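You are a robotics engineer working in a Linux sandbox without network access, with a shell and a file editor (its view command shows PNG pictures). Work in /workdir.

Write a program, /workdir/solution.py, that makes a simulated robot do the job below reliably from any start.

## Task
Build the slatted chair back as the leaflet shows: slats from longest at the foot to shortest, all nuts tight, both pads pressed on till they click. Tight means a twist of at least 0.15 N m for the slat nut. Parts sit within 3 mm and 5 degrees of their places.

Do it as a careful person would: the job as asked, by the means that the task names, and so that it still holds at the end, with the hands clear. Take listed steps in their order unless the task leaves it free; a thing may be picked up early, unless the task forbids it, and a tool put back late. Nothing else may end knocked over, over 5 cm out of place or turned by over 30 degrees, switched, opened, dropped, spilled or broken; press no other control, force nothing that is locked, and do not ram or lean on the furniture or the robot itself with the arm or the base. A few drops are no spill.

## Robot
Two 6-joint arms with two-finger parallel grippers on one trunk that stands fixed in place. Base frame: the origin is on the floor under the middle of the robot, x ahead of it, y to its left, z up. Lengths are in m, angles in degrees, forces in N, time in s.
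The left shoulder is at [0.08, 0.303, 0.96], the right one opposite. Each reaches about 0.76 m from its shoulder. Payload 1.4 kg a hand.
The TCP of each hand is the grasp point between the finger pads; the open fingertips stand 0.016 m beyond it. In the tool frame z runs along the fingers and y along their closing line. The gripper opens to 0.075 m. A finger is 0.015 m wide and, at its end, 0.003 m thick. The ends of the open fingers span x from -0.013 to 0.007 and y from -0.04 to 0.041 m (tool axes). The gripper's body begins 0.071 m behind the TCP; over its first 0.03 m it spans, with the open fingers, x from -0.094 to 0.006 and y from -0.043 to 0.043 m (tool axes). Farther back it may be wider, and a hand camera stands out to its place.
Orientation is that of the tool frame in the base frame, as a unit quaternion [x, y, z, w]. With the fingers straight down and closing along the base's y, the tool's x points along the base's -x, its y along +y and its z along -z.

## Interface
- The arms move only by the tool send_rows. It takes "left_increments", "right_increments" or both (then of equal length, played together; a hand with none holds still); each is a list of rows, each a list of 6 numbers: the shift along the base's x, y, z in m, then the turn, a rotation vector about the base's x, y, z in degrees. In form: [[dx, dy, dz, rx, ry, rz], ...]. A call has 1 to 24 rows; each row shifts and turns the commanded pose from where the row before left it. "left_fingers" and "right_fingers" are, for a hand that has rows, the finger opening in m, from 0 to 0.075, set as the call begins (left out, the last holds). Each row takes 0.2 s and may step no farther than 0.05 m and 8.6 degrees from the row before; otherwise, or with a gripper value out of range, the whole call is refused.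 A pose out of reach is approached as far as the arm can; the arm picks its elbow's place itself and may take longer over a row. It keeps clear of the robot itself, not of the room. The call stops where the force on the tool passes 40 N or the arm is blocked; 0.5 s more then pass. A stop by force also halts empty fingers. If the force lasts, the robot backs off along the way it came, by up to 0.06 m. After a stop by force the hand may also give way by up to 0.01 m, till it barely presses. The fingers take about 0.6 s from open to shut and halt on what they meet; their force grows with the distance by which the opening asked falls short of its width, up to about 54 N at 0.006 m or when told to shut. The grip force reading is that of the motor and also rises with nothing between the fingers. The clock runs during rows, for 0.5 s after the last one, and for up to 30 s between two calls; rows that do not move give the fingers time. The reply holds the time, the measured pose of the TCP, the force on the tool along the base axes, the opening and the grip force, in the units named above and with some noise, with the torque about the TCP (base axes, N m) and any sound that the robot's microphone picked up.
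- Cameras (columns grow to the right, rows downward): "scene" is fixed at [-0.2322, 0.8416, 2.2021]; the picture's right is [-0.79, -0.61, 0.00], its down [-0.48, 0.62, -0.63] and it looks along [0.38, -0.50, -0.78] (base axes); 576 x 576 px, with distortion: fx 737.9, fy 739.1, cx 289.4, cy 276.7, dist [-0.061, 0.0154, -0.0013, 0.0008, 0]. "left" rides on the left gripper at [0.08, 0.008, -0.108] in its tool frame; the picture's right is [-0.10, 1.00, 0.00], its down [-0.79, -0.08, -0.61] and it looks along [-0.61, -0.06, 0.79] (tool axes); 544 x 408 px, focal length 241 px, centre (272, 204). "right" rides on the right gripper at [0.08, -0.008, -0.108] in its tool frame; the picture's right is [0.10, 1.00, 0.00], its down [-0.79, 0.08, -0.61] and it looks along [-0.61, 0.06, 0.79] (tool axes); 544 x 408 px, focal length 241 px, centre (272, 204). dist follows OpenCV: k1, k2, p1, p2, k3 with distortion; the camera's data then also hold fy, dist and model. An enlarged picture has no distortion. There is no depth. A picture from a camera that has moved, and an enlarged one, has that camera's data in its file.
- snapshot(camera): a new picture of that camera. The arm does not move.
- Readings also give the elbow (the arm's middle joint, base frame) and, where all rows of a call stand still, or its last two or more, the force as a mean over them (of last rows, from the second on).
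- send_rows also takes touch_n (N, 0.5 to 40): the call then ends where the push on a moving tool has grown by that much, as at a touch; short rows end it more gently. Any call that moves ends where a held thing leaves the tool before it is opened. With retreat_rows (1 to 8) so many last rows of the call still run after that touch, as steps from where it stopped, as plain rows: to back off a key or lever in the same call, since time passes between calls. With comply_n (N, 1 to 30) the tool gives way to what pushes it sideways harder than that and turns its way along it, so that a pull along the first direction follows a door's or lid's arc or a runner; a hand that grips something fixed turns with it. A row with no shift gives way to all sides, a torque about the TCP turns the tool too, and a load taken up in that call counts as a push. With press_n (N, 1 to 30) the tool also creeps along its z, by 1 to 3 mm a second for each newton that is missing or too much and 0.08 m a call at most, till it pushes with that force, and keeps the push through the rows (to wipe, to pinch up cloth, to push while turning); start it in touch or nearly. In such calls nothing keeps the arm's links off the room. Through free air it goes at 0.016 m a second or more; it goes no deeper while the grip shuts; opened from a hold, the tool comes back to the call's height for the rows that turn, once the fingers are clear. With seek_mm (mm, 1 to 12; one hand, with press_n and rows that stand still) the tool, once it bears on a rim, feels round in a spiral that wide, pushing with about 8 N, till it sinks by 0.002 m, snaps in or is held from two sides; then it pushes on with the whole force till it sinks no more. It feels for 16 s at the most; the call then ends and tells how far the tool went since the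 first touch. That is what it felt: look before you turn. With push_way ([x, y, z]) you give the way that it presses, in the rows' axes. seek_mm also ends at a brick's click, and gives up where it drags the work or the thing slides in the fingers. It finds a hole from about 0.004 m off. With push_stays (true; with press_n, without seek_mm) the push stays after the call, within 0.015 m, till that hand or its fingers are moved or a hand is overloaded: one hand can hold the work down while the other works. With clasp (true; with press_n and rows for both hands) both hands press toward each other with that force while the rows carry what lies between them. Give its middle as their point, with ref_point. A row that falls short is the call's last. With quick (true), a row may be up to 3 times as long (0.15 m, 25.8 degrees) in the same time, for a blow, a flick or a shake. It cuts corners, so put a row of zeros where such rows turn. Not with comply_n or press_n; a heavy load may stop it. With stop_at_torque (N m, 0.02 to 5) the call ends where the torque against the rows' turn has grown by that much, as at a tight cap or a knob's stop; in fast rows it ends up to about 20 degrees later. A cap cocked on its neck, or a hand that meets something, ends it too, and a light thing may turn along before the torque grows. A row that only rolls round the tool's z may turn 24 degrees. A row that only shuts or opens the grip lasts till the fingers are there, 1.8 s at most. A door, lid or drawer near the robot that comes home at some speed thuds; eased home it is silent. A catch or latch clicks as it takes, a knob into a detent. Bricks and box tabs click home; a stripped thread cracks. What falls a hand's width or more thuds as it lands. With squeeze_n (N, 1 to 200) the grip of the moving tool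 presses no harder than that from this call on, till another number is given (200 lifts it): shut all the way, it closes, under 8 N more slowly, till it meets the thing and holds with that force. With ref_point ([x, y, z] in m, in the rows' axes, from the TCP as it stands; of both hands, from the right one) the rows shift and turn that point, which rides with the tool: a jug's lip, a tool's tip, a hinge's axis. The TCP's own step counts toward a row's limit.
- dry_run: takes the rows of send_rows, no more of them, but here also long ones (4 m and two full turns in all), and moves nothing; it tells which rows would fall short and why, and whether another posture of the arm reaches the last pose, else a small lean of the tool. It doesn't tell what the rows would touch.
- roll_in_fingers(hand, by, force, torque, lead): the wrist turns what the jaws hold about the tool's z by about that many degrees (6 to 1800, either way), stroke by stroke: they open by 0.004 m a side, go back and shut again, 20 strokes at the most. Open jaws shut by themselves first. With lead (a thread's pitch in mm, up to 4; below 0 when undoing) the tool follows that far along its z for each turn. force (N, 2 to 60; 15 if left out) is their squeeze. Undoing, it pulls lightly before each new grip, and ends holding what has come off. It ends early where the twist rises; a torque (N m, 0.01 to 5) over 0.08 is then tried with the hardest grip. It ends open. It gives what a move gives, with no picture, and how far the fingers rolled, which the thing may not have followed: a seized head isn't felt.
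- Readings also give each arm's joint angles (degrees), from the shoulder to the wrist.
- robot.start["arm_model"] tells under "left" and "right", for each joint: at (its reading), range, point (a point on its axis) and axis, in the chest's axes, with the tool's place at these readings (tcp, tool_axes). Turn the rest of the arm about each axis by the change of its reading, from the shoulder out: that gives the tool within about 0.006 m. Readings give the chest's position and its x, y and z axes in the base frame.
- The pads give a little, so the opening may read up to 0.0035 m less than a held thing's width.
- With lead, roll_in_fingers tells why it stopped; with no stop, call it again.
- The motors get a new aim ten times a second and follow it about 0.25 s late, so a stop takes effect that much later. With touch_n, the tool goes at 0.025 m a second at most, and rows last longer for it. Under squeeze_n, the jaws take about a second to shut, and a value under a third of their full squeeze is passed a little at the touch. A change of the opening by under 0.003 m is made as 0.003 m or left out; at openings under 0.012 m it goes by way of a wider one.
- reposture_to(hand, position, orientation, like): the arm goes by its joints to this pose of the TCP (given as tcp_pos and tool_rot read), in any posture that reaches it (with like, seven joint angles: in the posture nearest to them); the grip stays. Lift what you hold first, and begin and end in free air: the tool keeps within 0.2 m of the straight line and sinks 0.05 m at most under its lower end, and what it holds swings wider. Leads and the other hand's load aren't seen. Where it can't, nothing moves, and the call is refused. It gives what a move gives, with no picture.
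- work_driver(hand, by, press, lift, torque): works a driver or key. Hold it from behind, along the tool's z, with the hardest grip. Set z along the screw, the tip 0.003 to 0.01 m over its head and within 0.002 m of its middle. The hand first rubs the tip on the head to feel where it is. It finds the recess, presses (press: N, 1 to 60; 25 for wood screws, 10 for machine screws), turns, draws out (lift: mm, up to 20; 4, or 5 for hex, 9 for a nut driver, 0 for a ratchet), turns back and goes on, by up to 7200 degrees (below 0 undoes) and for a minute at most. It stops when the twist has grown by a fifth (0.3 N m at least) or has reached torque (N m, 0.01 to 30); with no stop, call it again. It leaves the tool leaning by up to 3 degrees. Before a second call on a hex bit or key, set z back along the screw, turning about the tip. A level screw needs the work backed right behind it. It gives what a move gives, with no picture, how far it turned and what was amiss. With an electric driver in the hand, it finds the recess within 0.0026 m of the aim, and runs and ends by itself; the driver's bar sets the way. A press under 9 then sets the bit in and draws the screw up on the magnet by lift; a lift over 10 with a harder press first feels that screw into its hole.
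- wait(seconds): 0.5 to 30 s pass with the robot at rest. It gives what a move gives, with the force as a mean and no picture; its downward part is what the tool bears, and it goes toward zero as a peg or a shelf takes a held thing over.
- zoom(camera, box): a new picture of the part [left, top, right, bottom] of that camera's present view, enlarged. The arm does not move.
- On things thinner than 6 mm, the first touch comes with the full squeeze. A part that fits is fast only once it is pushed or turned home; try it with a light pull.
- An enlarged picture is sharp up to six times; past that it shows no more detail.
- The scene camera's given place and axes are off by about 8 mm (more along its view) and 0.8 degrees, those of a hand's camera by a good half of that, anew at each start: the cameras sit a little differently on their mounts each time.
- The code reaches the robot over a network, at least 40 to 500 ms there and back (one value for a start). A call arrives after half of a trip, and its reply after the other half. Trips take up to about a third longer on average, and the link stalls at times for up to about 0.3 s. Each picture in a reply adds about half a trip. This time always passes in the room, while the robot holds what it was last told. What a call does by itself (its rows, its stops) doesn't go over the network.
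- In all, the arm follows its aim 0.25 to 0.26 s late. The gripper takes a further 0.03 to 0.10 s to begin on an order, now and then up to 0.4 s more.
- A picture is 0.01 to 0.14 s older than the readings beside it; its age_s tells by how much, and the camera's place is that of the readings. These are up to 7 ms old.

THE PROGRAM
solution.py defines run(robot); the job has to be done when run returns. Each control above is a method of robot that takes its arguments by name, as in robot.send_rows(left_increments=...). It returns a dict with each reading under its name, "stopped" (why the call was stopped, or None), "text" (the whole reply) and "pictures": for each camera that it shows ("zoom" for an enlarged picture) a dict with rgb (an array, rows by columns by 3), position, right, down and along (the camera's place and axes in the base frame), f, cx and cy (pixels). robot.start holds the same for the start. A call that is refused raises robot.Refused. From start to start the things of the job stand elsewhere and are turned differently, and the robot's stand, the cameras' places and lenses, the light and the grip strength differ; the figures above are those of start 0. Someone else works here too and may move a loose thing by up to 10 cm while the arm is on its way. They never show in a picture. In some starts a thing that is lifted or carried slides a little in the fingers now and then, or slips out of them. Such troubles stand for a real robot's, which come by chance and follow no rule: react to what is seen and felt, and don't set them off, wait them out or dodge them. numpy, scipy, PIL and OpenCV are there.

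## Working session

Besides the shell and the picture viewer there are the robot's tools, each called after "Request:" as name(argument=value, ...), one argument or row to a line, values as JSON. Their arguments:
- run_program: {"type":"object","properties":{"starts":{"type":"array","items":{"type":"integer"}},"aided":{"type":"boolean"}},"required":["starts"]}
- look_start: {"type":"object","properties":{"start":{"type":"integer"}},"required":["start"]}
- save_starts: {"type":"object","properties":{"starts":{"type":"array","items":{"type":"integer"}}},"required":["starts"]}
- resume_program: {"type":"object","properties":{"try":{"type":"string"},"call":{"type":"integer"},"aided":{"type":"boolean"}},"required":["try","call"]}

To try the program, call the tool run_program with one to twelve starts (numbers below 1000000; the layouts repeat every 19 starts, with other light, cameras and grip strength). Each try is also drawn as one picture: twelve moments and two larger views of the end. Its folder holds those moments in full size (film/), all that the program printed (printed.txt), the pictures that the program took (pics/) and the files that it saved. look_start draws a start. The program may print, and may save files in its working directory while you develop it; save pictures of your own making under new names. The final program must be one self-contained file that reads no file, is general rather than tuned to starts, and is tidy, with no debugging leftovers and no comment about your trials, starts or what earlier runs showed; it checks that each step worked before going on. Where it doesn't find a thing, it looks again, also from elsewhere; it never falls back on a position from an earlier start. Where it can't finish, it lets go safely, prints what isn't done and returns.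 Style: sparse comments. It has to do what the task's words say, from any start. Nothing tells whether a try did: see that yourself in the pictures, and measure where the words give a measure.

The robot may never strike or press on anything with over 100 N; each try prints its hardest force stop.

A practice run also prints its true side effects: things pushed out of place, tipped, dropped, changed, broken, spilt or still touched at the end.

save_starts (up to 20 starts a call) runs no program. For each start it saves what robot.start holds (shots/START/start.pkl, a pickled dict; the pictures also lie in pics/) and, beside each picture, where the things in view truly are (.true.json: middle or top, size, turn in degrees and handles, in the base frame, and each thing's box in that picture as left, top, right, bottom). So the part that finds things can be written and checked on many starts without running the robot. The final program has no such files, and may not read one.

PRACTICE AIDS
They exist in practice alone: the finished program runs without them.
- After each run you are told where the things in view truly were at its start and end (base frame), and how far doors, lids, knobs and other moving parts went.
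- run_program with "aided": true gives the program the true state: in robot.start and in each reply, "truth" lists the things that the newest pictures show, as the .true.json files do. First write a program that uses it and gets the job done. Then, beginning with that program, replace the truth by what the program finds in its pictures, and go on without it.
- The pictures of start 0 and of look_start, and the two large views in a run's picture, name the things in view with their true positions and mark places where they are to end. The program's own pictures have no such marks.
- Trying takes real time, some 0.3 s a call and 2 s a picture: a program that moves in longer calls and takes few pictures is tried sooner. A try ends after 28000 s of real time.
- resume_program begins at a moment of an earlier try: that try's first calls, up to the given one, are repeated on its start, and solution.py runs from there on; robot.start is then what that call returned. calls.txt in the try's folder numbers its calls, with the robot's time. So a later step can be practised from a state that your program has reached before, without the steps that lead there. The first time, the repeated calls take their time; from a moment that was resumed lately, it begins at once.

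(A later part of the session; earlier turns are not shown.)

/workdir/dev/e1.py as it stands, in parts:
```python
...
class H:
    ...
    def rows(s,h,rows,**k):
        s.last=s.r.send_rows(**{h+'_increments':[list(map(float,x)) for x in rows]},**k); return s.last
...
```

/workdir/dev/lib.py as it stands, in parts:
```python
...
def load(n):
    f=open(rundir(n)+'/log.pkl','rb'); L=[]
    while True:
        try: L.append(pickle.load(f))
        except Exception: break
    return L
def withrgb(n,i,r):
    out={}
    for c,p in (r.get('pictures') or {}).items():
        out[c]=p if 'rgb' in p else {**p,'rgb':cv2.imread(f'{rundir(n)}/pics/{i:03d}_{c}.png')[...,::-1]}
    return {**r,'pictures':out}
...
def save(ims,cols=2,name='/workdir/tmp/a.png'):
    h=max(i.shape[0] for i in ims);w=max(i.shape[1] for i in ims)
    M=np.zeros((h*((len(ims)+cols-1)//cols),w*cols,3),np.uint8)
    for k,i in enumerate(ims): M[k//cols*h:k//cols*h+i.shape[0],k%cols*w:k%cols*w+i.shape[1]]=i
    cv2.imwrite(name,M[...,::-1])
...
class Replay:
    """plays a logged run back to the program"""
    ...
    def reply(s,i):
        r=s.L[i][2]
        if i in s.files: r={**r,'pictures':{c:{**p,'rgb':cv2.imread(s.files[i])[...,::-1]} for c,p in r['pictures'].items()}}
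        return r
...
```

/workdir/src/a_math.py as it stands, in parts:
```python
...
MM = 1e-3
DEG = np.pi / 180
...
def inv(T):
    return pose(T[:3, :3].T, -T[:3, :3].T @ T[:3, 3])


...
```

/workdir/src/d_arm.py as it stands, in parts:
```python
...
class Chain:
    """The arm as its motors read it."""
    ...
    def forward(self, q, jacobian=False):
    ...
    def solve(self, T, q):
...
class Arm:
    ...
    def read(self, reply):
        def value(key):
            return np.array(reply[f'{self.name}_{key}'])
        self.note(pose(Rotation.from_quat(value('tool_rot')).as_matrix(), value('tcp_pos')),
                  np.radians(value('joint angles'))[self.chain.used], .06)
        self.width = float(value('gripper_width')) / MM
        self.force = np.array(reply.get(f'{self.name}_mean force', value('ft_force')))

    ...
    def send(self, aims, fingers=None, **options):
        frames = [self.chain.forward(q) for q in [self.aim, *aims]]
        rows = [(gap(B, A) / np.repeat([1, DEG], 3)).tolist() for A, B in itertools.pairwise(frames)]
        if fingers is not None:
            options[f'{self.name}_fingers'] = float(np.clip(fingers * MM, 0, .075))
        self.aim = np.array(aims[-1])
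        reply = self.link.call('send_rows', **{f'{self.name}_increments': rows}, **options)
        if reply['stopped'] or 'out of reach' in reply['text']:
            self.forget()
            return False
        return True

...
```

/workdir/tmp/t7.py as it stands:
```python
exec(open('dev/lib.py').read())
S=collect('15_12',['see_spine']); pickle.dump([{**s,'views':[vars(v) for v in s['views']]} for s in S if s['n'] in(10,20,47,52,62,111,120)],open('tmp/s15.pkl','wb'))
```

```bash
cd /workdir; grep -v "grip change\|spine change\|^  \+File\|^    \+[a-z~^]\|land from" runs/018_start12/trace.txt | cut -c1-140 | head -120
```

```text
   0  185.8 ===== buffer 2
   3  189.9 recognise buffer 0.82 n 496 [ 368.9  -505.31  755.79] yaw 89.5 slope 0.6 moved [-7.1   6.69  8.24 -0.46  0.54 89.52]
   3  189.9 plan [ 368.9  -505.31  755.79] yaw 89.5 slope 0.6 cost 0.6 ('right', 'tool yaw -0 tilt -0 lean -1')
   6  194.0 recognise buffer 0.82 n 526 [ 367.66 -505.39  758.3 ] yaw 89.4 slope 0.6 moved [-1.24 -0.09  2.51  0.01 -0.02 -0.14]
   6  194.0 plan [ 367.66 -505.39  758.3 ] yaw 89.4 slope 0.6 cost 0.4 ('right', 'tool yaw -1 tilt -0 lean -1')
   9  200.6 grasp right miss [ 1.06  0.6  -0.29  0.2  -0.37  0.04] width 34.6
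  12  202.6 insert right
  15  208.4 sight: part at [ 1.15 -0.09 32.82  0.86 -0.11]
  20  214.1 sight: part at [ 0.21 -0.93  5.29  0.69 -0.5 ]
  33  228.8 landed    [-1.09 -0.77 -0.74 -0.04  0.34 -0.25] pulses 12 [-0.8  -0.71  1.41]
  34  230.8 pushed: miss [-0.61 -0.39  7.72  0.02  0.24 -0.24] force [-0.07 -0.66  7.43]
  36  230.8 sight: part at [-1.63 -0.46 -0.81  1.41 -0.03]
  40  234.9 sight: part at [ 0.68 -0.72  2.05  0.92 -0.03]
  44  240.2 landed    [-0.09 -0.04 -1.18 -0.05  0.47 -0.16] pulses 3 [-0.92 -0.51  0.74]
  45  242.2 pushed: miss [ 1.37  0.03  1.94  0.13  0.09 -0.15] force [ 0.03 -0.26  1.21]
  47  242.2 sight: part at [ 1.05  0.18 -6.09 -0.53  0.69]
  48  244.6 pushed: miss [ 1.03 -0.37  2.17  0.23 -0.45  0.02] force [-0.25 -0.18  3.7 ]
  52  248.1 recognise buffer 0.81 n 366 [310.29 -65.9  762.99] yaw -90.8 slope 0.3 moved [-0.74 -0.26  1.    0.03  0.01  0.42]
  52  248.1 checked [-0.74 -0.26  1.    0.03  0.01  0.42]
  52  248.1 ===== buffer 3
  55  253.4 recognise buffer 0.80 n 546 [ 286.6  -373.09  746.15] yaw 11.7 slope 0.3 moved [ 0.6   0.91 -1.39 -0.15 -0.28 11.75]
  55  253.4 plan [ 286.6  -373.09  746.15] yaw 11.7 slope 0.3 cost 0.5 ('right', 'tool yaw -78 tilt 0 lean 0')
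  58  259.2 recognise buffer 0.82 n 524 [ 285.21 -372.49  747.26] yaw 12.0 slope 0.8 moved [-1.38  0.6   1.1  -0.34 -0.39  0.21]
  58  259.2 plan [ 285.21 -372.49  747.26] yaw 12.0 slope 0.8 cost 0.4 ('right', 'tool yaw -78 tilt 1 lean 1')
  61  265.7 grasp right miss [-2.3   0.67  0.74  0.32  0.37 -0.12] width 34.6
  64  267.9 insert right
  67  272.8 sight: part at [-1.04 -0.06 30.32 -1.57  0.43]
  72  278.1 sight: part at [ 0.97 -0.03  3.79  0.53 -0.52]
  81  288.9 landed    [-0.47 -0.05 -0.76  0.29  0.23 -0.1 ] pulses 8 [-0.8  -0.64  2.42]
  82  290.9 pushed: miss [-0.22  0.19  7.58  0.18  0.15 -0.24] force [-0.45 -0.75  6.69]
  84  290.9 sight: part at [-0.99 -0.08 -0.76  1.59 -0.36]
  88  294.9 sight: part at [ 0.26 -0.88  4.72 -0.89 -0.05]
  91  299.7 landed    [-0.41  0.14 -0.64  0.25  0.32  0.06] pulses 2 [-0.94 -1.12  1.28]
  92  301.7 pushed: miss [ 1.25  0.16  1.49  0.21  0.02 -0.09] force [ 0.29 -0.15  0.87]
  94  301.7 sight: part at [ 0.82  0.19 -8.11 -1.03  0.68]
  95  304.2 pushed: miss [ 1.21 -0.32  2.43  0.26 -0.3  -0.18] force [-0.05 -0.39  4.28]
  99  307.6 recognise buffer 0.80 n 422 [ 308.62 -146.82  763.04] yaw -91.3 slope 0.5 moved [-0.5  -0.32  0.83 -0.02 -0.73  0.02]
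  99  307.6 checked [-0.5  -0.32  0.83 -0.02 -0.73  0.02]
  99  307.6 ===== buffer 4
 102  311.9 recognise buffer none at [ 516.   -324.    747.55] yaw 45.0 slope 0.0 best 0.50
 103  311.9 recognise buffer 0.79 n 550 [ 328.85 -434.05  752.85] yaw -163.6 slope 15.6 moved [  6.85  -0.05   5.3  -14.63 -10.54 105.67]
 103  311.9 plan [ 328.85 -434.05  752.85] yaw -163.6 slope 15.6 cost 0.3 ('right', 'tool yaw -74 tilt 5 lean 15')
 106  317.4 recognise buffer 0.82 n 526 [ 327.48 -434.88  754.76] yaw -164.0 slope 16.1 moved [-1.37 -0.83  1.91  0.09 -0.49 -0.44]
 106  317.4 plan [ 327.48 -434.88  754.76] yaw -164.0 slope 16.1 cost 0.2 ('right', 'tool yaw -74 tilt 5 lean 15')
 109  323.8 grasp right miss [-3.04 -0.51  0.21  0.2   0.43 -0.33] width 34.6
 112  326.0 insert right
 115  330.8 sight: part at [ 0.83 -2.32 31.97  0.25  0.06]
 120  336.1 sight: part at [-3.5  -1.08  2.26 -0.18  0.27]
 128  345.7 landed    [ 0.37  0.22 -2.66 -0.11 -0.36 -0.14] pulses 7 [-0.21 -0.74  2.  ]
 129  347.7 pushed: miss [ 0.67  0.41 -0.64 -0.16 -0.13 -0.18] force [-0.55 -0.47  2.5 ]
 131  347.7 sight: part at [  0.58   0.14 -10.11   0.46  -0.32]
 132  350.4 pushed: miss [ 1.18 -0.39  2.19  0.28 -0.19  0.32] force [-0.08  0.11  4.05]
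 136  354.1 recognise buffer 0.80 n 422 [ 307.07 -226.25  763.27] yaw -90.7 slope 0.4 moved [-0.43  0.15  1.13  0.22 -0.55  0.55]
 136  354.1 checked [-0.43  0.15  1.13  0.22 -0.55  0.55]
 136  354.1 ===== extra long slat
 140  361.4 recognise extra long slat none at [409.   166.   765.55] yaw 172.0 slope 0.0 best 0.46
 145  370.6 recognise extra long slat none at [409.   304.   765.55] yaw 0.0 slope 0.0 best 0.43
 146  370.6 recognise extra long slat 0.56 n 943 [379.11 169.95 773.44] yaw -179.7 slope 1.2 moved [-17.89   6.95   7.89   0.87  -0.86   4.3
 146  370.6 plan [379.11 169.95 773.44] yaw -179.7 slope 1.2 cost 0.9 ('left', 'tool yaw 0 tilt 1 lean 1')
 149  378.6 recognise extra long slat 0.75 n 624 [373.27 160.95 767.  ] yaw 179.6 slope 0.1 moved [-5.84 -9.   -6.43 -0.82  0.93 -0.68]
 149  378.6 plan [373.27 160.95 767.  ] yaw 179.6 slope 0.1 cost 0.5 ('left', 'tool yaw -0 tilt -0 lean 0')
 152  384.0 grasp left miss [ 0.45 -0.41  0.63 -0.24  0.06  0.16] width 39.5
 155  386.3 insert left
 159  393.7 sight: part at [-1.99 -2.07 38.17  1.62  0.65]
 164  399.4 sight: part at [ 0.16 -0.19  4.74  0.08  1.18]
 171  408.0 landed    [-0.52  0.16 -1.04  0.98 -0.52  0.28] pulses 6 [-0.94  0.28 -0.31]
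 172  410.1 pushed: miss [-0.9  -0.14  3.31  0.12 -0.04 -0.35] force [-0.38 -0.31  1.5 ]
 174  410.1 sight: part at [ 0.14  0.36 -4.56 -5.93  1.14]
 175  413.1 pushed: miss [ 0.13  0.16  6.7   0.01 -0.22 -0.52] force [-2.57  2.14  2.44]
 179  417.4 recognise extra long slat 0.74 n 470 [313.98  14.26 774.97] yaw -1.8 slope 0.3 moved [ 0.2   0.12  1.11  0.16 -0.14 -0.56]
 179  417.4 checked [ 0.2   0.12  1.11  0.16 -0.14 -0.56]
 179  417.4 ===== long slat
 182  423.2 recognise long slat 0.70 n 98 [354.9   -3.31 760.32] yaw 167.5 slope 1.2 moved [  2.9  -10.31  -5.22  -0.77   0.94  -0.53]
 182  423.2 plan [354.9   -3.31 760.32] yaw 167.5 slope 1.2 cost inf None
 185  427.2 recognise long slat 0.79 n 465 [371.61 303.74 768.5 ] yaw -0.3 slope 1.2 moved [-13.39  -0.26   2.95   1.14   0.41  -0.28]
 185  427.2 plan [371.61 303.74 768.5 ] yaw -0.3 slope 1.2 cost 0.9 ('left', 'tool yaw -0 tilt -0 lean 1')
 188  433.8 recognise long slat 0.81 n 306 [374.46 302.23 767.1 ] yaw -0.4 slope 0.7 moved [ 2.85 -1.51 -1.4  -0.57  0.08 -0.07]
 188  433.8 plan [374.46 302.23 767.1 ] yaw -0.4 slope 0.7 cost 0.6 ('left', 'tool yaw -0 tilt -0 lean 1')
 191  439.5 grasp left miss [-1.1   0.03 -1.71 -0.15 -0.06  0.06] width 39.300000000000004
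 194  441.7 insert left
 197  446.6 sight: part at [-5.18 -2.57 45.45 -0.44  0.11]
 202  452.3 sight: part at [ 1.54  1.95  4.26  0.59 -0.47]
 211  463.3 landed    [-0.95  1.36 -4.05  0.46  0.54  0.41] pulses 8 [-1.42  1.52 -0.04]
 212  465.1 pushed: miss [0.27 0.98 3.65 0.35 0.42 0.23] force [-1.62  1.57  2.3 ]
 214  465.1 sight: part at [-0.04  0.54 -4.3   0.89 -4.96]
 215  468.4 pushed: miss [-0.2  -0.78  7.69  0.16 -0.44 -0.35] force [-2.27  2.94  1.97]
 219  471.9 recognise long slat 0.85 n 173 [312.7  -65.82 775.05] yaw -1.9 slope 0.4 moved [ 0.73 -0.46  0.61  0.14  0.02 -0.83]
 219  471.9 checked [ 0.73 -0.46  0.61  0.14  0.02 -0.83]
 219  471.9 ===== medium slat
 222  477.8 recognise medium slat 0.72 n 389 [386.5  374.98 775.56] yaw -0.3 slope 5.0 moved [-10.5    4.98  10.01   4.82  -1.29  -0.35]
 222  477.8 plan [386.5  374.98 775.56] yaw -0.3 slope 5.0 cost 1.9 ('left', 'tool yaw -1 tilt 16 lean 5')
 225  484.9 recognise medium slat 0.66 n 278 [389.98 374.76 768.31] yaw 0.1 slope 4.4 moved [ 3.48 -0.22 -7.25 -1.36 -1.5   0.34]
 225  484.9 plan [389.98 374.76 768.31] yaw 0.1 slope 4.4 cost 1.4 ('left', 'tool yaw -0 tilt 18 lean 3')
 228  490.6 grasp left miss [ 0.15 -1.37  0.1  -0.15  0.08  0.06] width 39.5
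 231  492.6 insert left
 235  499.6 sight: part at [-9.62  1.97 36.29 -0.59  2.26]
 240  505.3 sight: part at [-0.73  1.34  1.15  0.25  0.3 ]
 253  520.3 landed    [-1.07  1.78 -0.76  0.58  0.28 -0.27] pulses 12 [-2.36  4.49  0.73]
 254  522.3 pushed: miss [-0.39  0.19  2.39  0.23  0.12 -0.27] force [ 1.06 -2.34  0.79]
 256  522.3 sight: part at [ 0.82  0.43 -6.11 -0.52 -0.73]
 257  524.9 pushed: miss [ 0.77 -0.5   3.35 -0.24 -0.31 -0.03] force [-1.63  2.96 -0.14]
 261  528.3 recognise medium slat none at [ 310.53 -147.11  775.  ] yaw -1.2 slope 0.4 best 0.82
 261  528.3 TROUBLE in check : the medium slat is not on its seat
 261  528.3 Traceback (most recent call last):
<run_path>.Trouble: the medium slat is not on its seat
```

```bash
cd /workdir; python3 - <<'E'
exec(open('dev/lib.py').read())
r=Replay('18_12')
print([(i,r.L[i][0][:4]) for i in r.files if 136<i<230])
ims=[cv2.putText(r.reply(i)['pictures'][next(iter(r.L[i][2]['pictures']))]['rgb'].copy(),str(i),(4,16),0,.6,(255,0,255),2) for i in (139,142,144,148,181,184,187,221,224)]
save(ims,3)
E
```

```text
[(139, 'snap'), (140, 'zoom'), (142, 'snap'), (144, 'snap'), (145, 'zoom'), (146, 'zoom'), (148, 'snap'), (149, 'zoom'), (154, 'snap'), (155, 'zoom'), (158, 'snap'), (159, 'zoom'), (163, 'snap'), (164, 'zoom'), (173, 'snap'), (174, 'zoom'), (178, 'snap'), (179, 'zoom'), (181, 'snap'), (182, 'zoom'), (184, 'snap'), (185, 'zoom'), (187, 'snap'), (188, 'zoom'), (193, 'snap'), (194, 'zoom'), (196, 'snap'), (197, 'zoom'), (201, 'snap'), (202, 'zoom'), (213, 'snap'), (214, 'zoom'), (218, 'snap'), (219, 'zoom'), (221, 'snap'), (222, 'zoom'), (224, 'snap'), (225, 'zoom')]
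```

View /workdir/tmp/a.png

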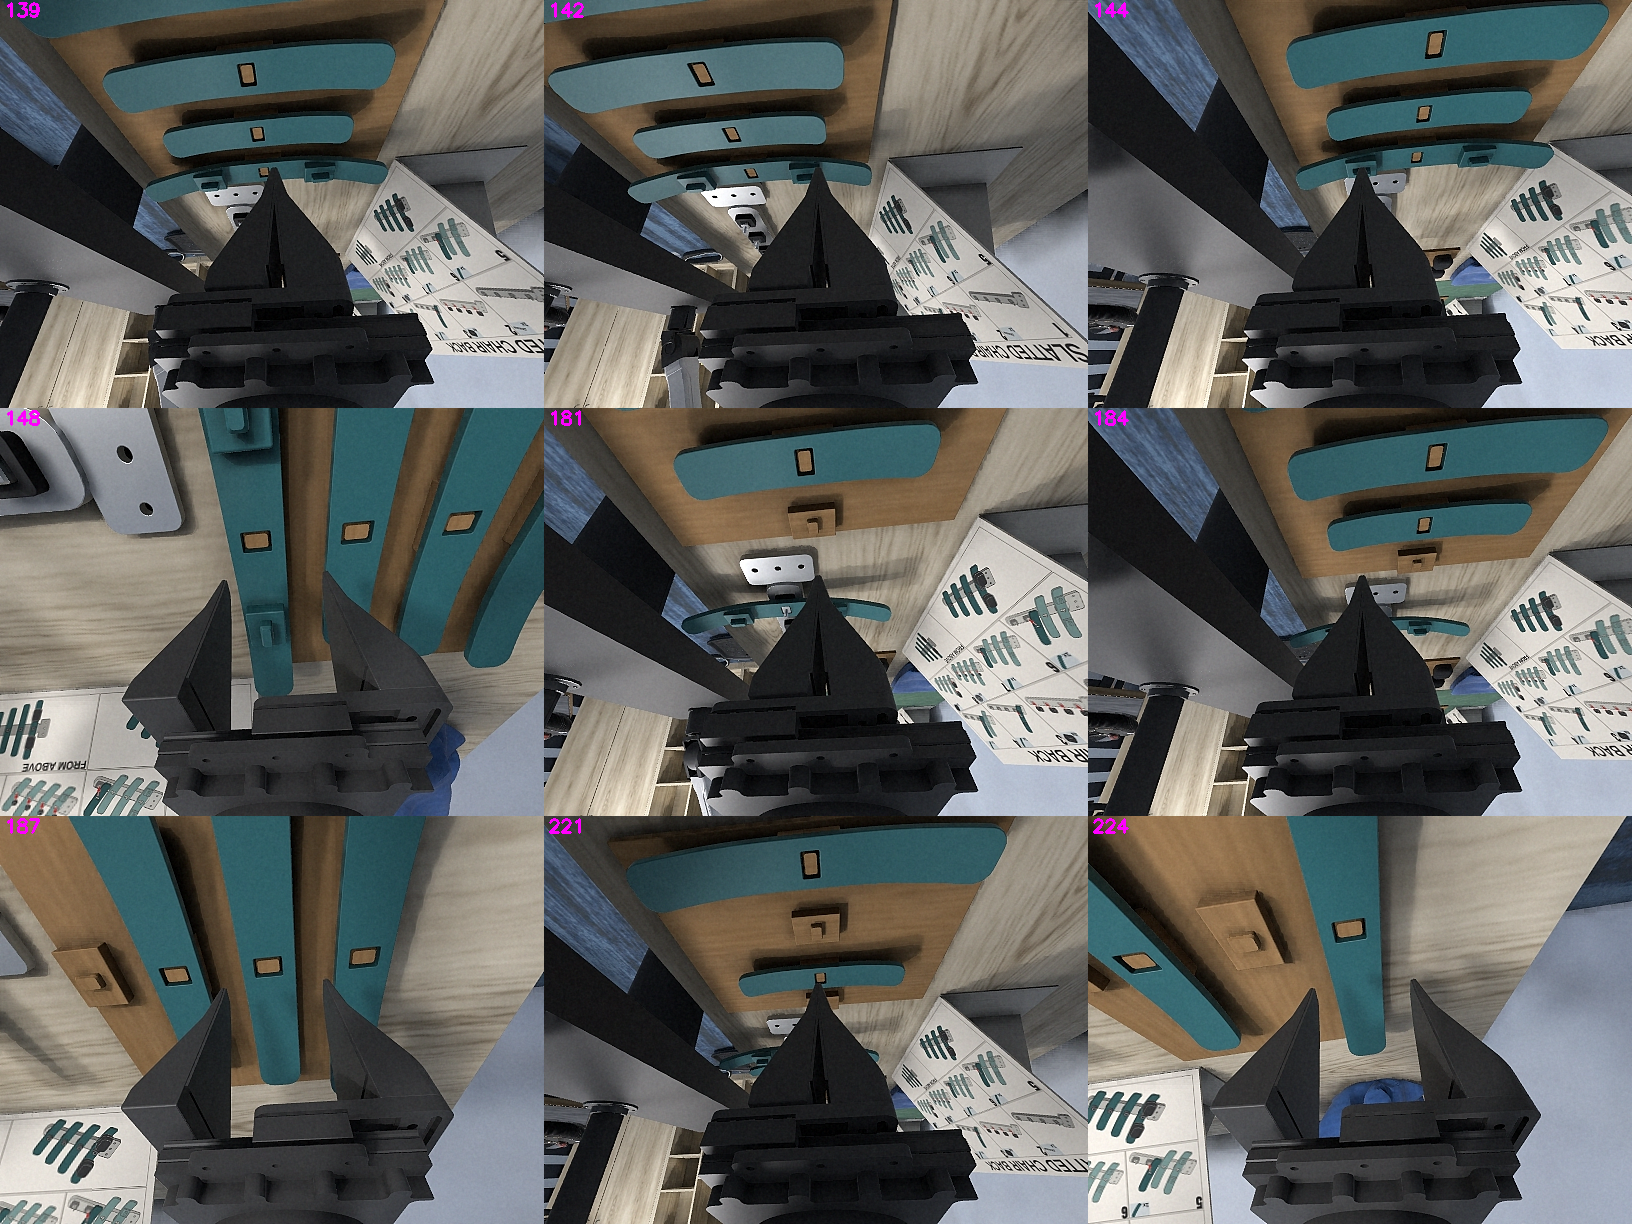

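```bash
cd /workdir; python3 - <<'E'
exec(open('dev/lib.py').read())
L=load('18_12'); 
class K: pass
ch={h:Chain({**L[0][2],**eval(open('runs/018_start12/checkpoints.txt').readline())['model']},h) for h in('left','right')}
def show(a,b,h):
    arm=Arm.__new__(Arm); arm.name=h; arm.chain=ch[h]; arm.q=np.zeros(6); arm.play=np.zeros(6); last=None
    for i in range(a,b):
        if L[i][0]!='send_rows': continue
        arm.read(L[i][2]); rows=np.array(L[i][1][h+'_increments'])
        F,J=arm.chain.forward(arm.q,True)
        if last is not None: print(i,len(rows),'row0',np.linalg.solve(J,rows[0]*np.repeat([1,DEG],3))/DEG,'back',np.linalg.solve(J,rows[1]*np.repeat([1,DEG],3))[3:]/DEG,'dq',(arm.q-last)/DEG)
        last=arm.q
show(18,34,'right'); show(70,82,'right'); show(200,212,'left')
E
python3 dev/rp.py 18_12 163,164,173,174,202,214 1 2
```

```text
21 2 row0 [-0.34 -1.02 -0.47 -2.02 -2.26  0.36] back [2.6  1.48 0.01] dq [-0.02 -0.1   0.01 -0.84 -0.17  0.04]
22 2 row0 [ 0.07  0.03 -0.21  0.78 -1.8   0.13] back [-1.58  1.66 -0.01] dq [ 0.05  0.01 -0.04  0.54 -0.12  0.03]
23 2 row0 [ 0.05  0.   -0.04 -0.7  -1.62  0.02] back [1.24 1.5  0.  ] dq [-0.08 -0.02  0.04 -0.56 -0.15 -0.04]
24 2 row0 [-0.08 -0.03  0.04  0.8  -0.15 -0.04] back [-1.36 -0.    0.  ] dq [-0.06  0.01 -0.01  0.09 -0.   -0.03]
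25 2 row0 [-0.06  0.   -0.02  1.49 -0.   -0.03] back [-1.4  0.  -0. ] dq [ 0.02 -0.    0.03  0.03  0.05  0.01]
26 2 row0 [ 0.02 -0.01  0.02  1.47  0.05  0.01] back [-1.43 -0.    0.  ] dq [-0.06  0.   -0.01  0.13 -0.    0.04]
27 2 row0 [-0.06  0.   -0.02  1.32 -0.    0.04] back [-1.19  0.   -0.  ] dq [-0.02 -0.03  0.05  0.44  0.03 -0.02]
28 2 row0 [-0.02 -0.04  0.05 -1.14  0.03 -0.02] back [ 1.57 -0.    0.  ] dq [ 0.04 -0.01  0.   -0.04 -0.03 -0.05]
29 2 row0 [ 0.04 -0.02 -0.01 -1.76 -0.02 -0.05] back [ 1.72 -0.    0.  ] dq [ 0.1   0.07 -0.07 -0.05 -0.    0.07]
30 2 row0 [ 0.1   0.06 -0.08 -1.72 -0.    0.07] back [ 1.68 -0.    0.  ] dq [ 0.01 -0.01  0.01 -0.03 -0.05  0.01]
31 2 row0 [ 0.01 -0.01  0.01 -1.92 -0.05  0.  ] back [ 1.88 -0.    0.  ] dq [-0.04 -0.01  0.   -0.4   0.05 -0.02]
32 2 row0 [-0.04 -0.01  0.    0.73  0.05 -0.02] back [-1.13  0.   -0.  ] dq [ 0.05  0.01 -0.03  0.29 -0.06  0.03]
33 7 row0 [ 0.05  0.79 -0.04  0.29 -0.06  0.03] back [-0. -0.  0.] dq [-0.01  1.07  0.06  0.    0.01 -0.01]
73 2 row0 [-0.46 -0.93 -0.53 -1.27 -2.27 -0.67] back [1.64 1.54 0.01] dq [-0.08 -0.09  0.03 -0.47 -0.27 -0.04]
74 2 row0 [ 0.07  0.04 -0.18  1.15 -1.62  0.12] back [-1.63  1.37 -0.01] dq [-0.01  0.   -0.03  0.23 -0.   -0.01]
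75 2 row0 [-0.02 -0.01 -0.04  1.48 -1.49 -0.  ] back [-1.26  1.49 -0.01] dq [-0.   -0.02 -0.01  0.09 -0.13 -0.  ]
76 2 row0 [-0.   -0.02 -0.01  1.18 -0.13  0.  ] back [-1.1  0.  -0. ] dq [ 0.01 -0.    0.01  0.2  -0.06  0.  ]
77 2 row0 [ 0.   -0.01  0.   -0.84  0.84  0.01] back [ 1.04 -0.91 -0.01] dq [-0.02  0.   -0.01 -0.    0.01 -0.01]
78 2 row0 [-0.02 -0.01 -0.01 -1.17  0.99 -0.  ] back [ 1.17 -0.98 -0.01] dq [-0.08  0.03  0.01 -0.19  0.11  0.02]
79 2 row0 [-0.08  0.02  0.01 -0.19  1.07  0.02] back [-0.01 -0.96 -0.  ] dq [ 0.04  0.   -0.01 -0.    0.03  0.03]
80 2 row0 [ 0.04 -0.   -0.02  0.94  1.    0.02] back [-0.94 -0.97  0.  ] dq [ 0.06  0.   -0.01  0.08  0.08 -0.04]
81 7 row0 [ 0.06  0.84 -0.01  0.07  0.08 -0.04] back [-0. -0.  0.] dq [ 0.    0.94  0.06 -0.1  -0.04 -0.  ]
203 2 row0 [ 0.16 -0.99 -0.77 -1.19 -2.47  0.35] back [1.8  3.1  0.04] dq [ 0.07 -0.09  0.01 -0.45 -0.5  -0.02]
204 2 row0 [ 0.11 -0.22  0.17 -1.52 -3.16 -0.02] back [0.95 2.75 0.03] dq [-0.07  0.   -0.01 -0.05 -0.55  0.04]
205 2 row0 [-0.07 -0.   -0.02 -1.01  0.39  0.05] back [ 0.96 -0.94 -0.01] dq [ 0.01  0.01 -0.07  0.    0.1   0.04]
206 2 row0 [ 0.01  0.01 -0.08 -0.9   0.94  0.05] back [ 0.91 -0.84 -0.01] dq [-0.1   0.   -0.02 -0.07  0.01 -0.1 ]
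207 2 row0 [-0.1  -0.   -0.02 -0.06  1.18 -0.1 ] back [-0.01 -1.17 -0.  ] dq [ 0.01  0.01 -0.06  0.05  0.13  0.  ]
208 2 row0 [ 0.01  0.01 -0.07  0.82  1.22  0.  ] back [-0.77 -1.09  0.  ] dq [0.06 0.   0.01 0.1  0.27 0.03]
209 2 row0 [ 0.05 -0.01  0.01  0.11 -1.63  0.02] back [-0.    1.9   0.01] dq [ 0.    0.02 -0.05 -0.07 -0.4   0.01]
210 2 row0 [ 0.    0.02 -0.05  0.73 -0.4   0.01] back [-0.81  0.   -0.  ] dq [ 0.   -0.   -0.01  0.12 -0.01  0.  ]
211 7 row0 [ 0.    1.08 -0.06  0.14 -0.01  0.  ] back [ 0. -0.  0.] dq [ 0.03  1.25  0.12 -0.18  0.03  0.  ]
log ends
```

View /workdir/tmp/a.png

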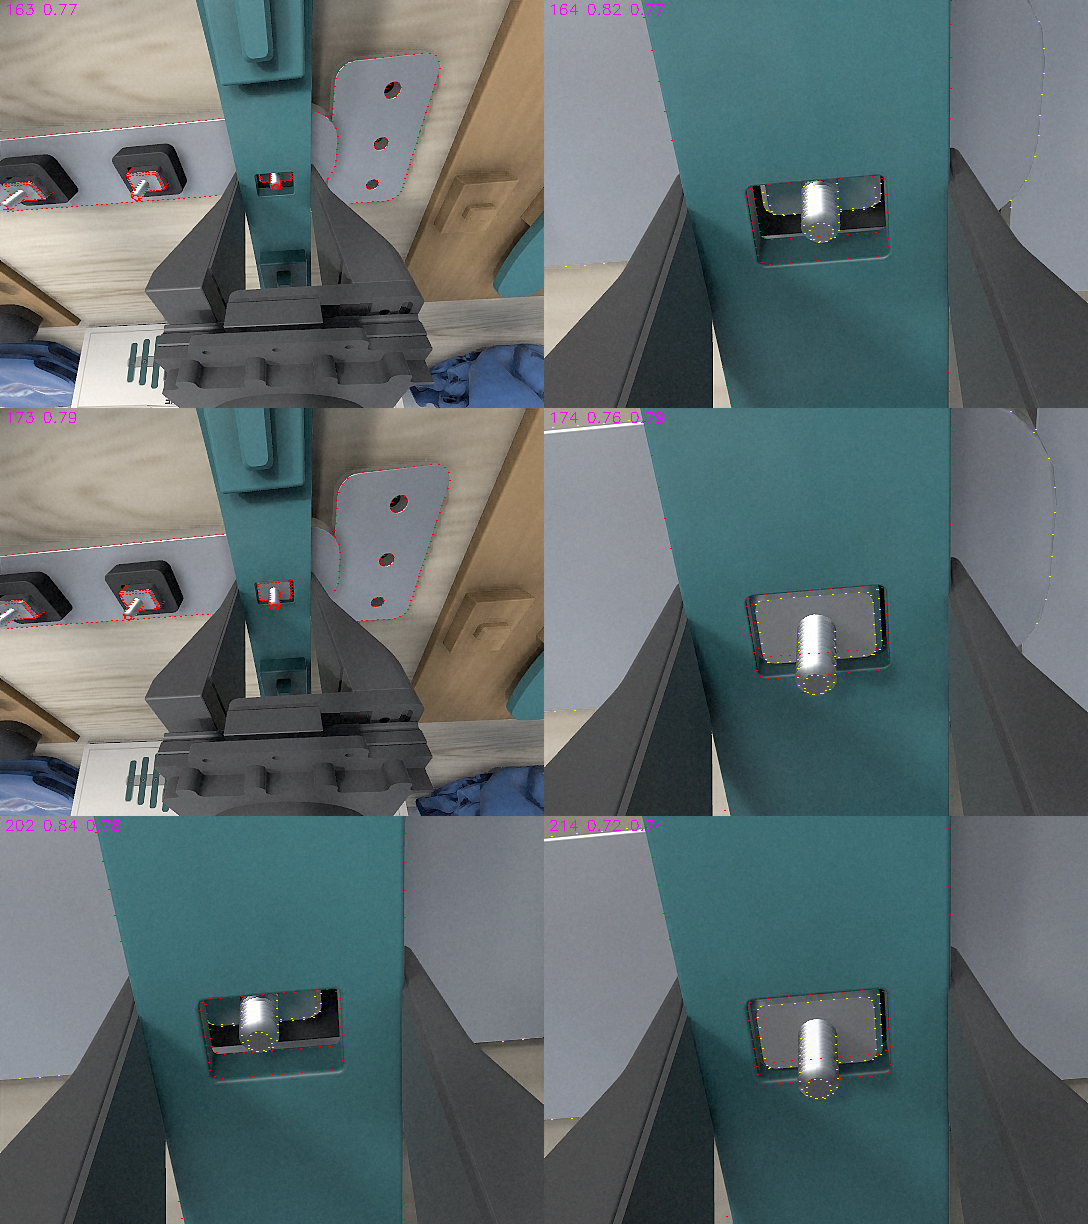

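```bash
cd /workdir; python3 - <<'E'
exec(open('dev/lib.py').read())
L=load('18_12'); 
ch={h:Chain({**L[0][2],**eval(open('runs/018_start12/checkpoints.txt').readline())['model']},h) for h in('left','right')}
h='left'; R=[r for n,k,r in L[5:130] if n=='send_rows']
print(R[0]['left_tcp_pos'],R[0]['left_tool_rot'],R[0]['left_joint angles'])
P=np.array([r['left_tcp_pos'] for r in R]); Q=np.array([r['left_joint angles'] for r in R]); O=Rotation.from_quat([r['left_tool_rot'] for r in R])
print(len(R),'pos sd',P.std(0)/MM,'joint sd',Q.std(0),'rot sd',(O*O[0].inv()).as_rotvec().std(0)/DEG)
arm=Arm.__new__(Arm); arm.name=h; arm.chain=ch[h]; arm.q=np.zeros(6); arm.play=np.zeros(6); E=[]
for r in R: arm.read(r); E.append(arm.q/DEG)
np.set_printoptions(precision=3); print(np.std(E,0)); print(Q[:12,[0,1,3,4,5,6]]); print((P[:12]-P.mean(0))/MM)
pics=[next(iter(r['pictures'].values())) for n,k,r in L if r.get('pictures') and n!='start']
print({k:v for k,v in pics[4].items()}); print({k:v for k,v in pics[5].items()})
E
```

```text
[0.2391, 0.5938, 0.8714] [-0.43, 0.903, 0.018, 0.019] [-57.5, 26.4, 0.0, 96.5, 54.2, 90.5, -6.6]
80 pos sd [0.05 0.3  0.27] joint sd [0.   0.07 0.   0.05 0.05 0.05 0.05] rot sd [0.08 0.05 0.05]
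[0.024 0.059 0.018 0.047 0.046 0.035]
[[-57.5  26.4  96.5  54.2  90.5  -6.6]
 [-57.5  26.4  96.5  54.2  90.5  -6.6]
 [-57.5  26.5  96.5  54.2  90.5  -6.6]
 [-57.5  26.5  96.5  54.2  90.5  -6.6]
 [-57.5  26.5  96.5  54.2  90.5  -6.6]
 [-57.5  26.5  96.5  54.2  90.5  -6.6]
 [-57.5  26.5  96.5  54.2  90.5  -6.6]
 [-57.5  26.5  96.5  54.2  90.5  -6.6]
 [-57.5  26.5  96.5  54.2  90.5  -6.6]
 [-57.5  26.5  96.5  54.2  90.5  -6.6]
 [-57.5  26.5  96.5  54.2  90.5  -6.6]
 [-57.5  26.5  96.5  54.2  90.5  -6.6]]
[[-0.06   0.455  0.544]
 [ 0.04   0.455  0.544]
 [ 0.04   0.455  0.444]
 [-0.06   0.455  0.444]
 [-0.06   0.455  0.444]
 [-0.06   0.455  0.344]
 [-0.06   0.455  0.344]
 [-0.06   0.355  0.344]
 [-0.06   0.355  0.344]
 [-0.06   0.355  0.344]
 [-0.06   0.355  0.344]
 [-0.06   0.355  0.344]]
{'position': array([ 0.31 , -0.51 ,  0.927]), 'right': array([-0.051,  0.998, -0.045]), 'down': array([0.763, 0.068, 0.643]), 'along': array([ 0.645, -0.002, -0.764]), 'f': 241.3, 'cx': 272.0, 'cy': 204.0, 'age_s': 0.031}
{'position': array([ 0.31 , -0.51 ,  0.927]), 'right': array([-0.051,  0.998, -0.045]), 'down': array([0.763, 0.068, 0.643]), 'along': array([ 0.645, -0.002, -0.764]), 'f': 918.1, 'cx': 277.7, 'cy': 278.2, 'age_s': 0.034}
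```

```bash
cd /workdir; python3 - <<'E'
exec(open('dev/lib.py').read())
L=load('18_12'); 
for i in list(range(22,34))+list(range(203,211)):
    r=L[i][2]; h='right' if i<100 else 'left'; print(i,r[h+'_tcp_pos'],r[h+'_tool_rot'],r[h+'_joint angles'])
p=L[20][2]['pictures']['zoom']; print(p['position'].tolist(),p['right'].tolist())
E
```

```text
22 [0.3359, -0.0516, 0.7985] [0.026, 0.999, 0.026, 0.024] [37.3, 35.5, 0.0, 100.5, 39.9, 89.4, 40.3]
23 [0.3377, -0.0504, 0.7984] [0.026, 0.999, 0.03, 0.027] [37.3, 35.5, 0.0, 100.6, 39.4, 89.2, 40.3]
24 [0.3377, -0.0509, 0.7984] [0.026, 0.999, 0.03, 0.026] [37.2, 35.5, 0.0, 100.6, 39.5, 89.3, 40.3]
25 [0.3374, -0.0511, 0.7983] [0.026, 0.999, 0.029, 0.026] [37.2, 35.5, 0.0, 100.6, 39.5, 89.3, 40.3]
26 [0.3373, -0.0516, 0.7984] [0.027, 0.999, 0.028, 0.025] [37.1, 35.5, 0.0, 100.6, 39.6, 89.3, 40.3]
27 [0.3357, -0.0531, 0.7985] [0.027, 0.999, 0.026, 0.023] [37.1, 35.5, 0.0, 100.6, 40.1, 89.3, 40.3]
28 [0.3357, -0.0528, 0.7986] [0.026, 0.999, 0.026, 0.023] [37.2, 35.5, 0.0, 100.6, 40.0, 89.2, 40.3]
29 [0.3357, -0.0519, 0.7984] [0.026, 0.999, 0.026, 0.023] [37.3, 35.5, 0.0, 100.6, 40.0, 89.2, 40.3]
30 [0.3356, -0.0517, 0.7984] [0.026, 0.999, 0.027, 0.023] [37.3, 35.5, 0.0, 100.6, 40.0, 89.2, 40.3]
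31 [0.3372, -0.051, 0.7983] [0.026, 0.999, 0.029, 0.026] [37.2, 35.5, 0.0, 100.6, 39.6, 89.3, 40.3]
32 [0.3361, -0.0512, 0.7985] [0.026, 0.999, 0.027, 0.023] [37.3, 35.5, 0.0, 100.6, 39.8, 89.2, 40.3]
33 [0.3333, -0.0534, 0.7918] [0.026, 0.999, 0.021, 0.016] [37.2, 36.6, 0.0, 100.6, 39.8, 89.2, 40.3]
203 [0.3341, -0.0735, 0.7926] [-0.008, 1.0, -0.024, 0.012] [49.3, 55.4, 0.0, 66.0, 55.7, 89.2, 50.2]
204 [0.3335, -0.0745, 0.793] [-0.009, 1.0, -0.027, 0.008] [49.2, 55.4, 0.0, 66.0, 55.6, 88.7, 50.2]
205 [0.3339, -0.0746, 0.7931] [-0.009, 1.0, -0.027, 0.009] [49.2, 55.4, 0.0, 65.9, 55.6, 88.8, 50.3]
206 [0.3348, -0.0743, 0.7931] [-0.009, 1.0, -0.028, 0.01] [49.1, 55.4, 0.0, 65.9, 55.6, 88.8, 50.2]
207 [0.3351, -0.0742, 0.7932] [-0.009, 1.0, -0.027, 0.011] [49.1, 55.4, 0.0, 65.8, 55.6, 88.9, 50.2]
208 [0.335, -0.0736, 0.793] [-0.009, 1.0, -0.025, 0.012] [49.2, 55.4, 0.0, 65.8, 55.7, 89.2, 50.2]
209 [0.3345, -0.0748, 0.7933] [-0.009, 1.0, -0.028, 0.01] [49.2, 55.4, 0.0, 65.8, 55.7, 88.8, 50.2]
210 [0.3342, -0.0745, 0.7934] [-0.009, 1.0, -0.027, 0.009] [49.2, 55.4, 0.0, 65.8, 55.8, 88.8, 50.2]
[0.2497, -0.0628, 0.9018] [-0.047, 0.9981, 0.0404]
```

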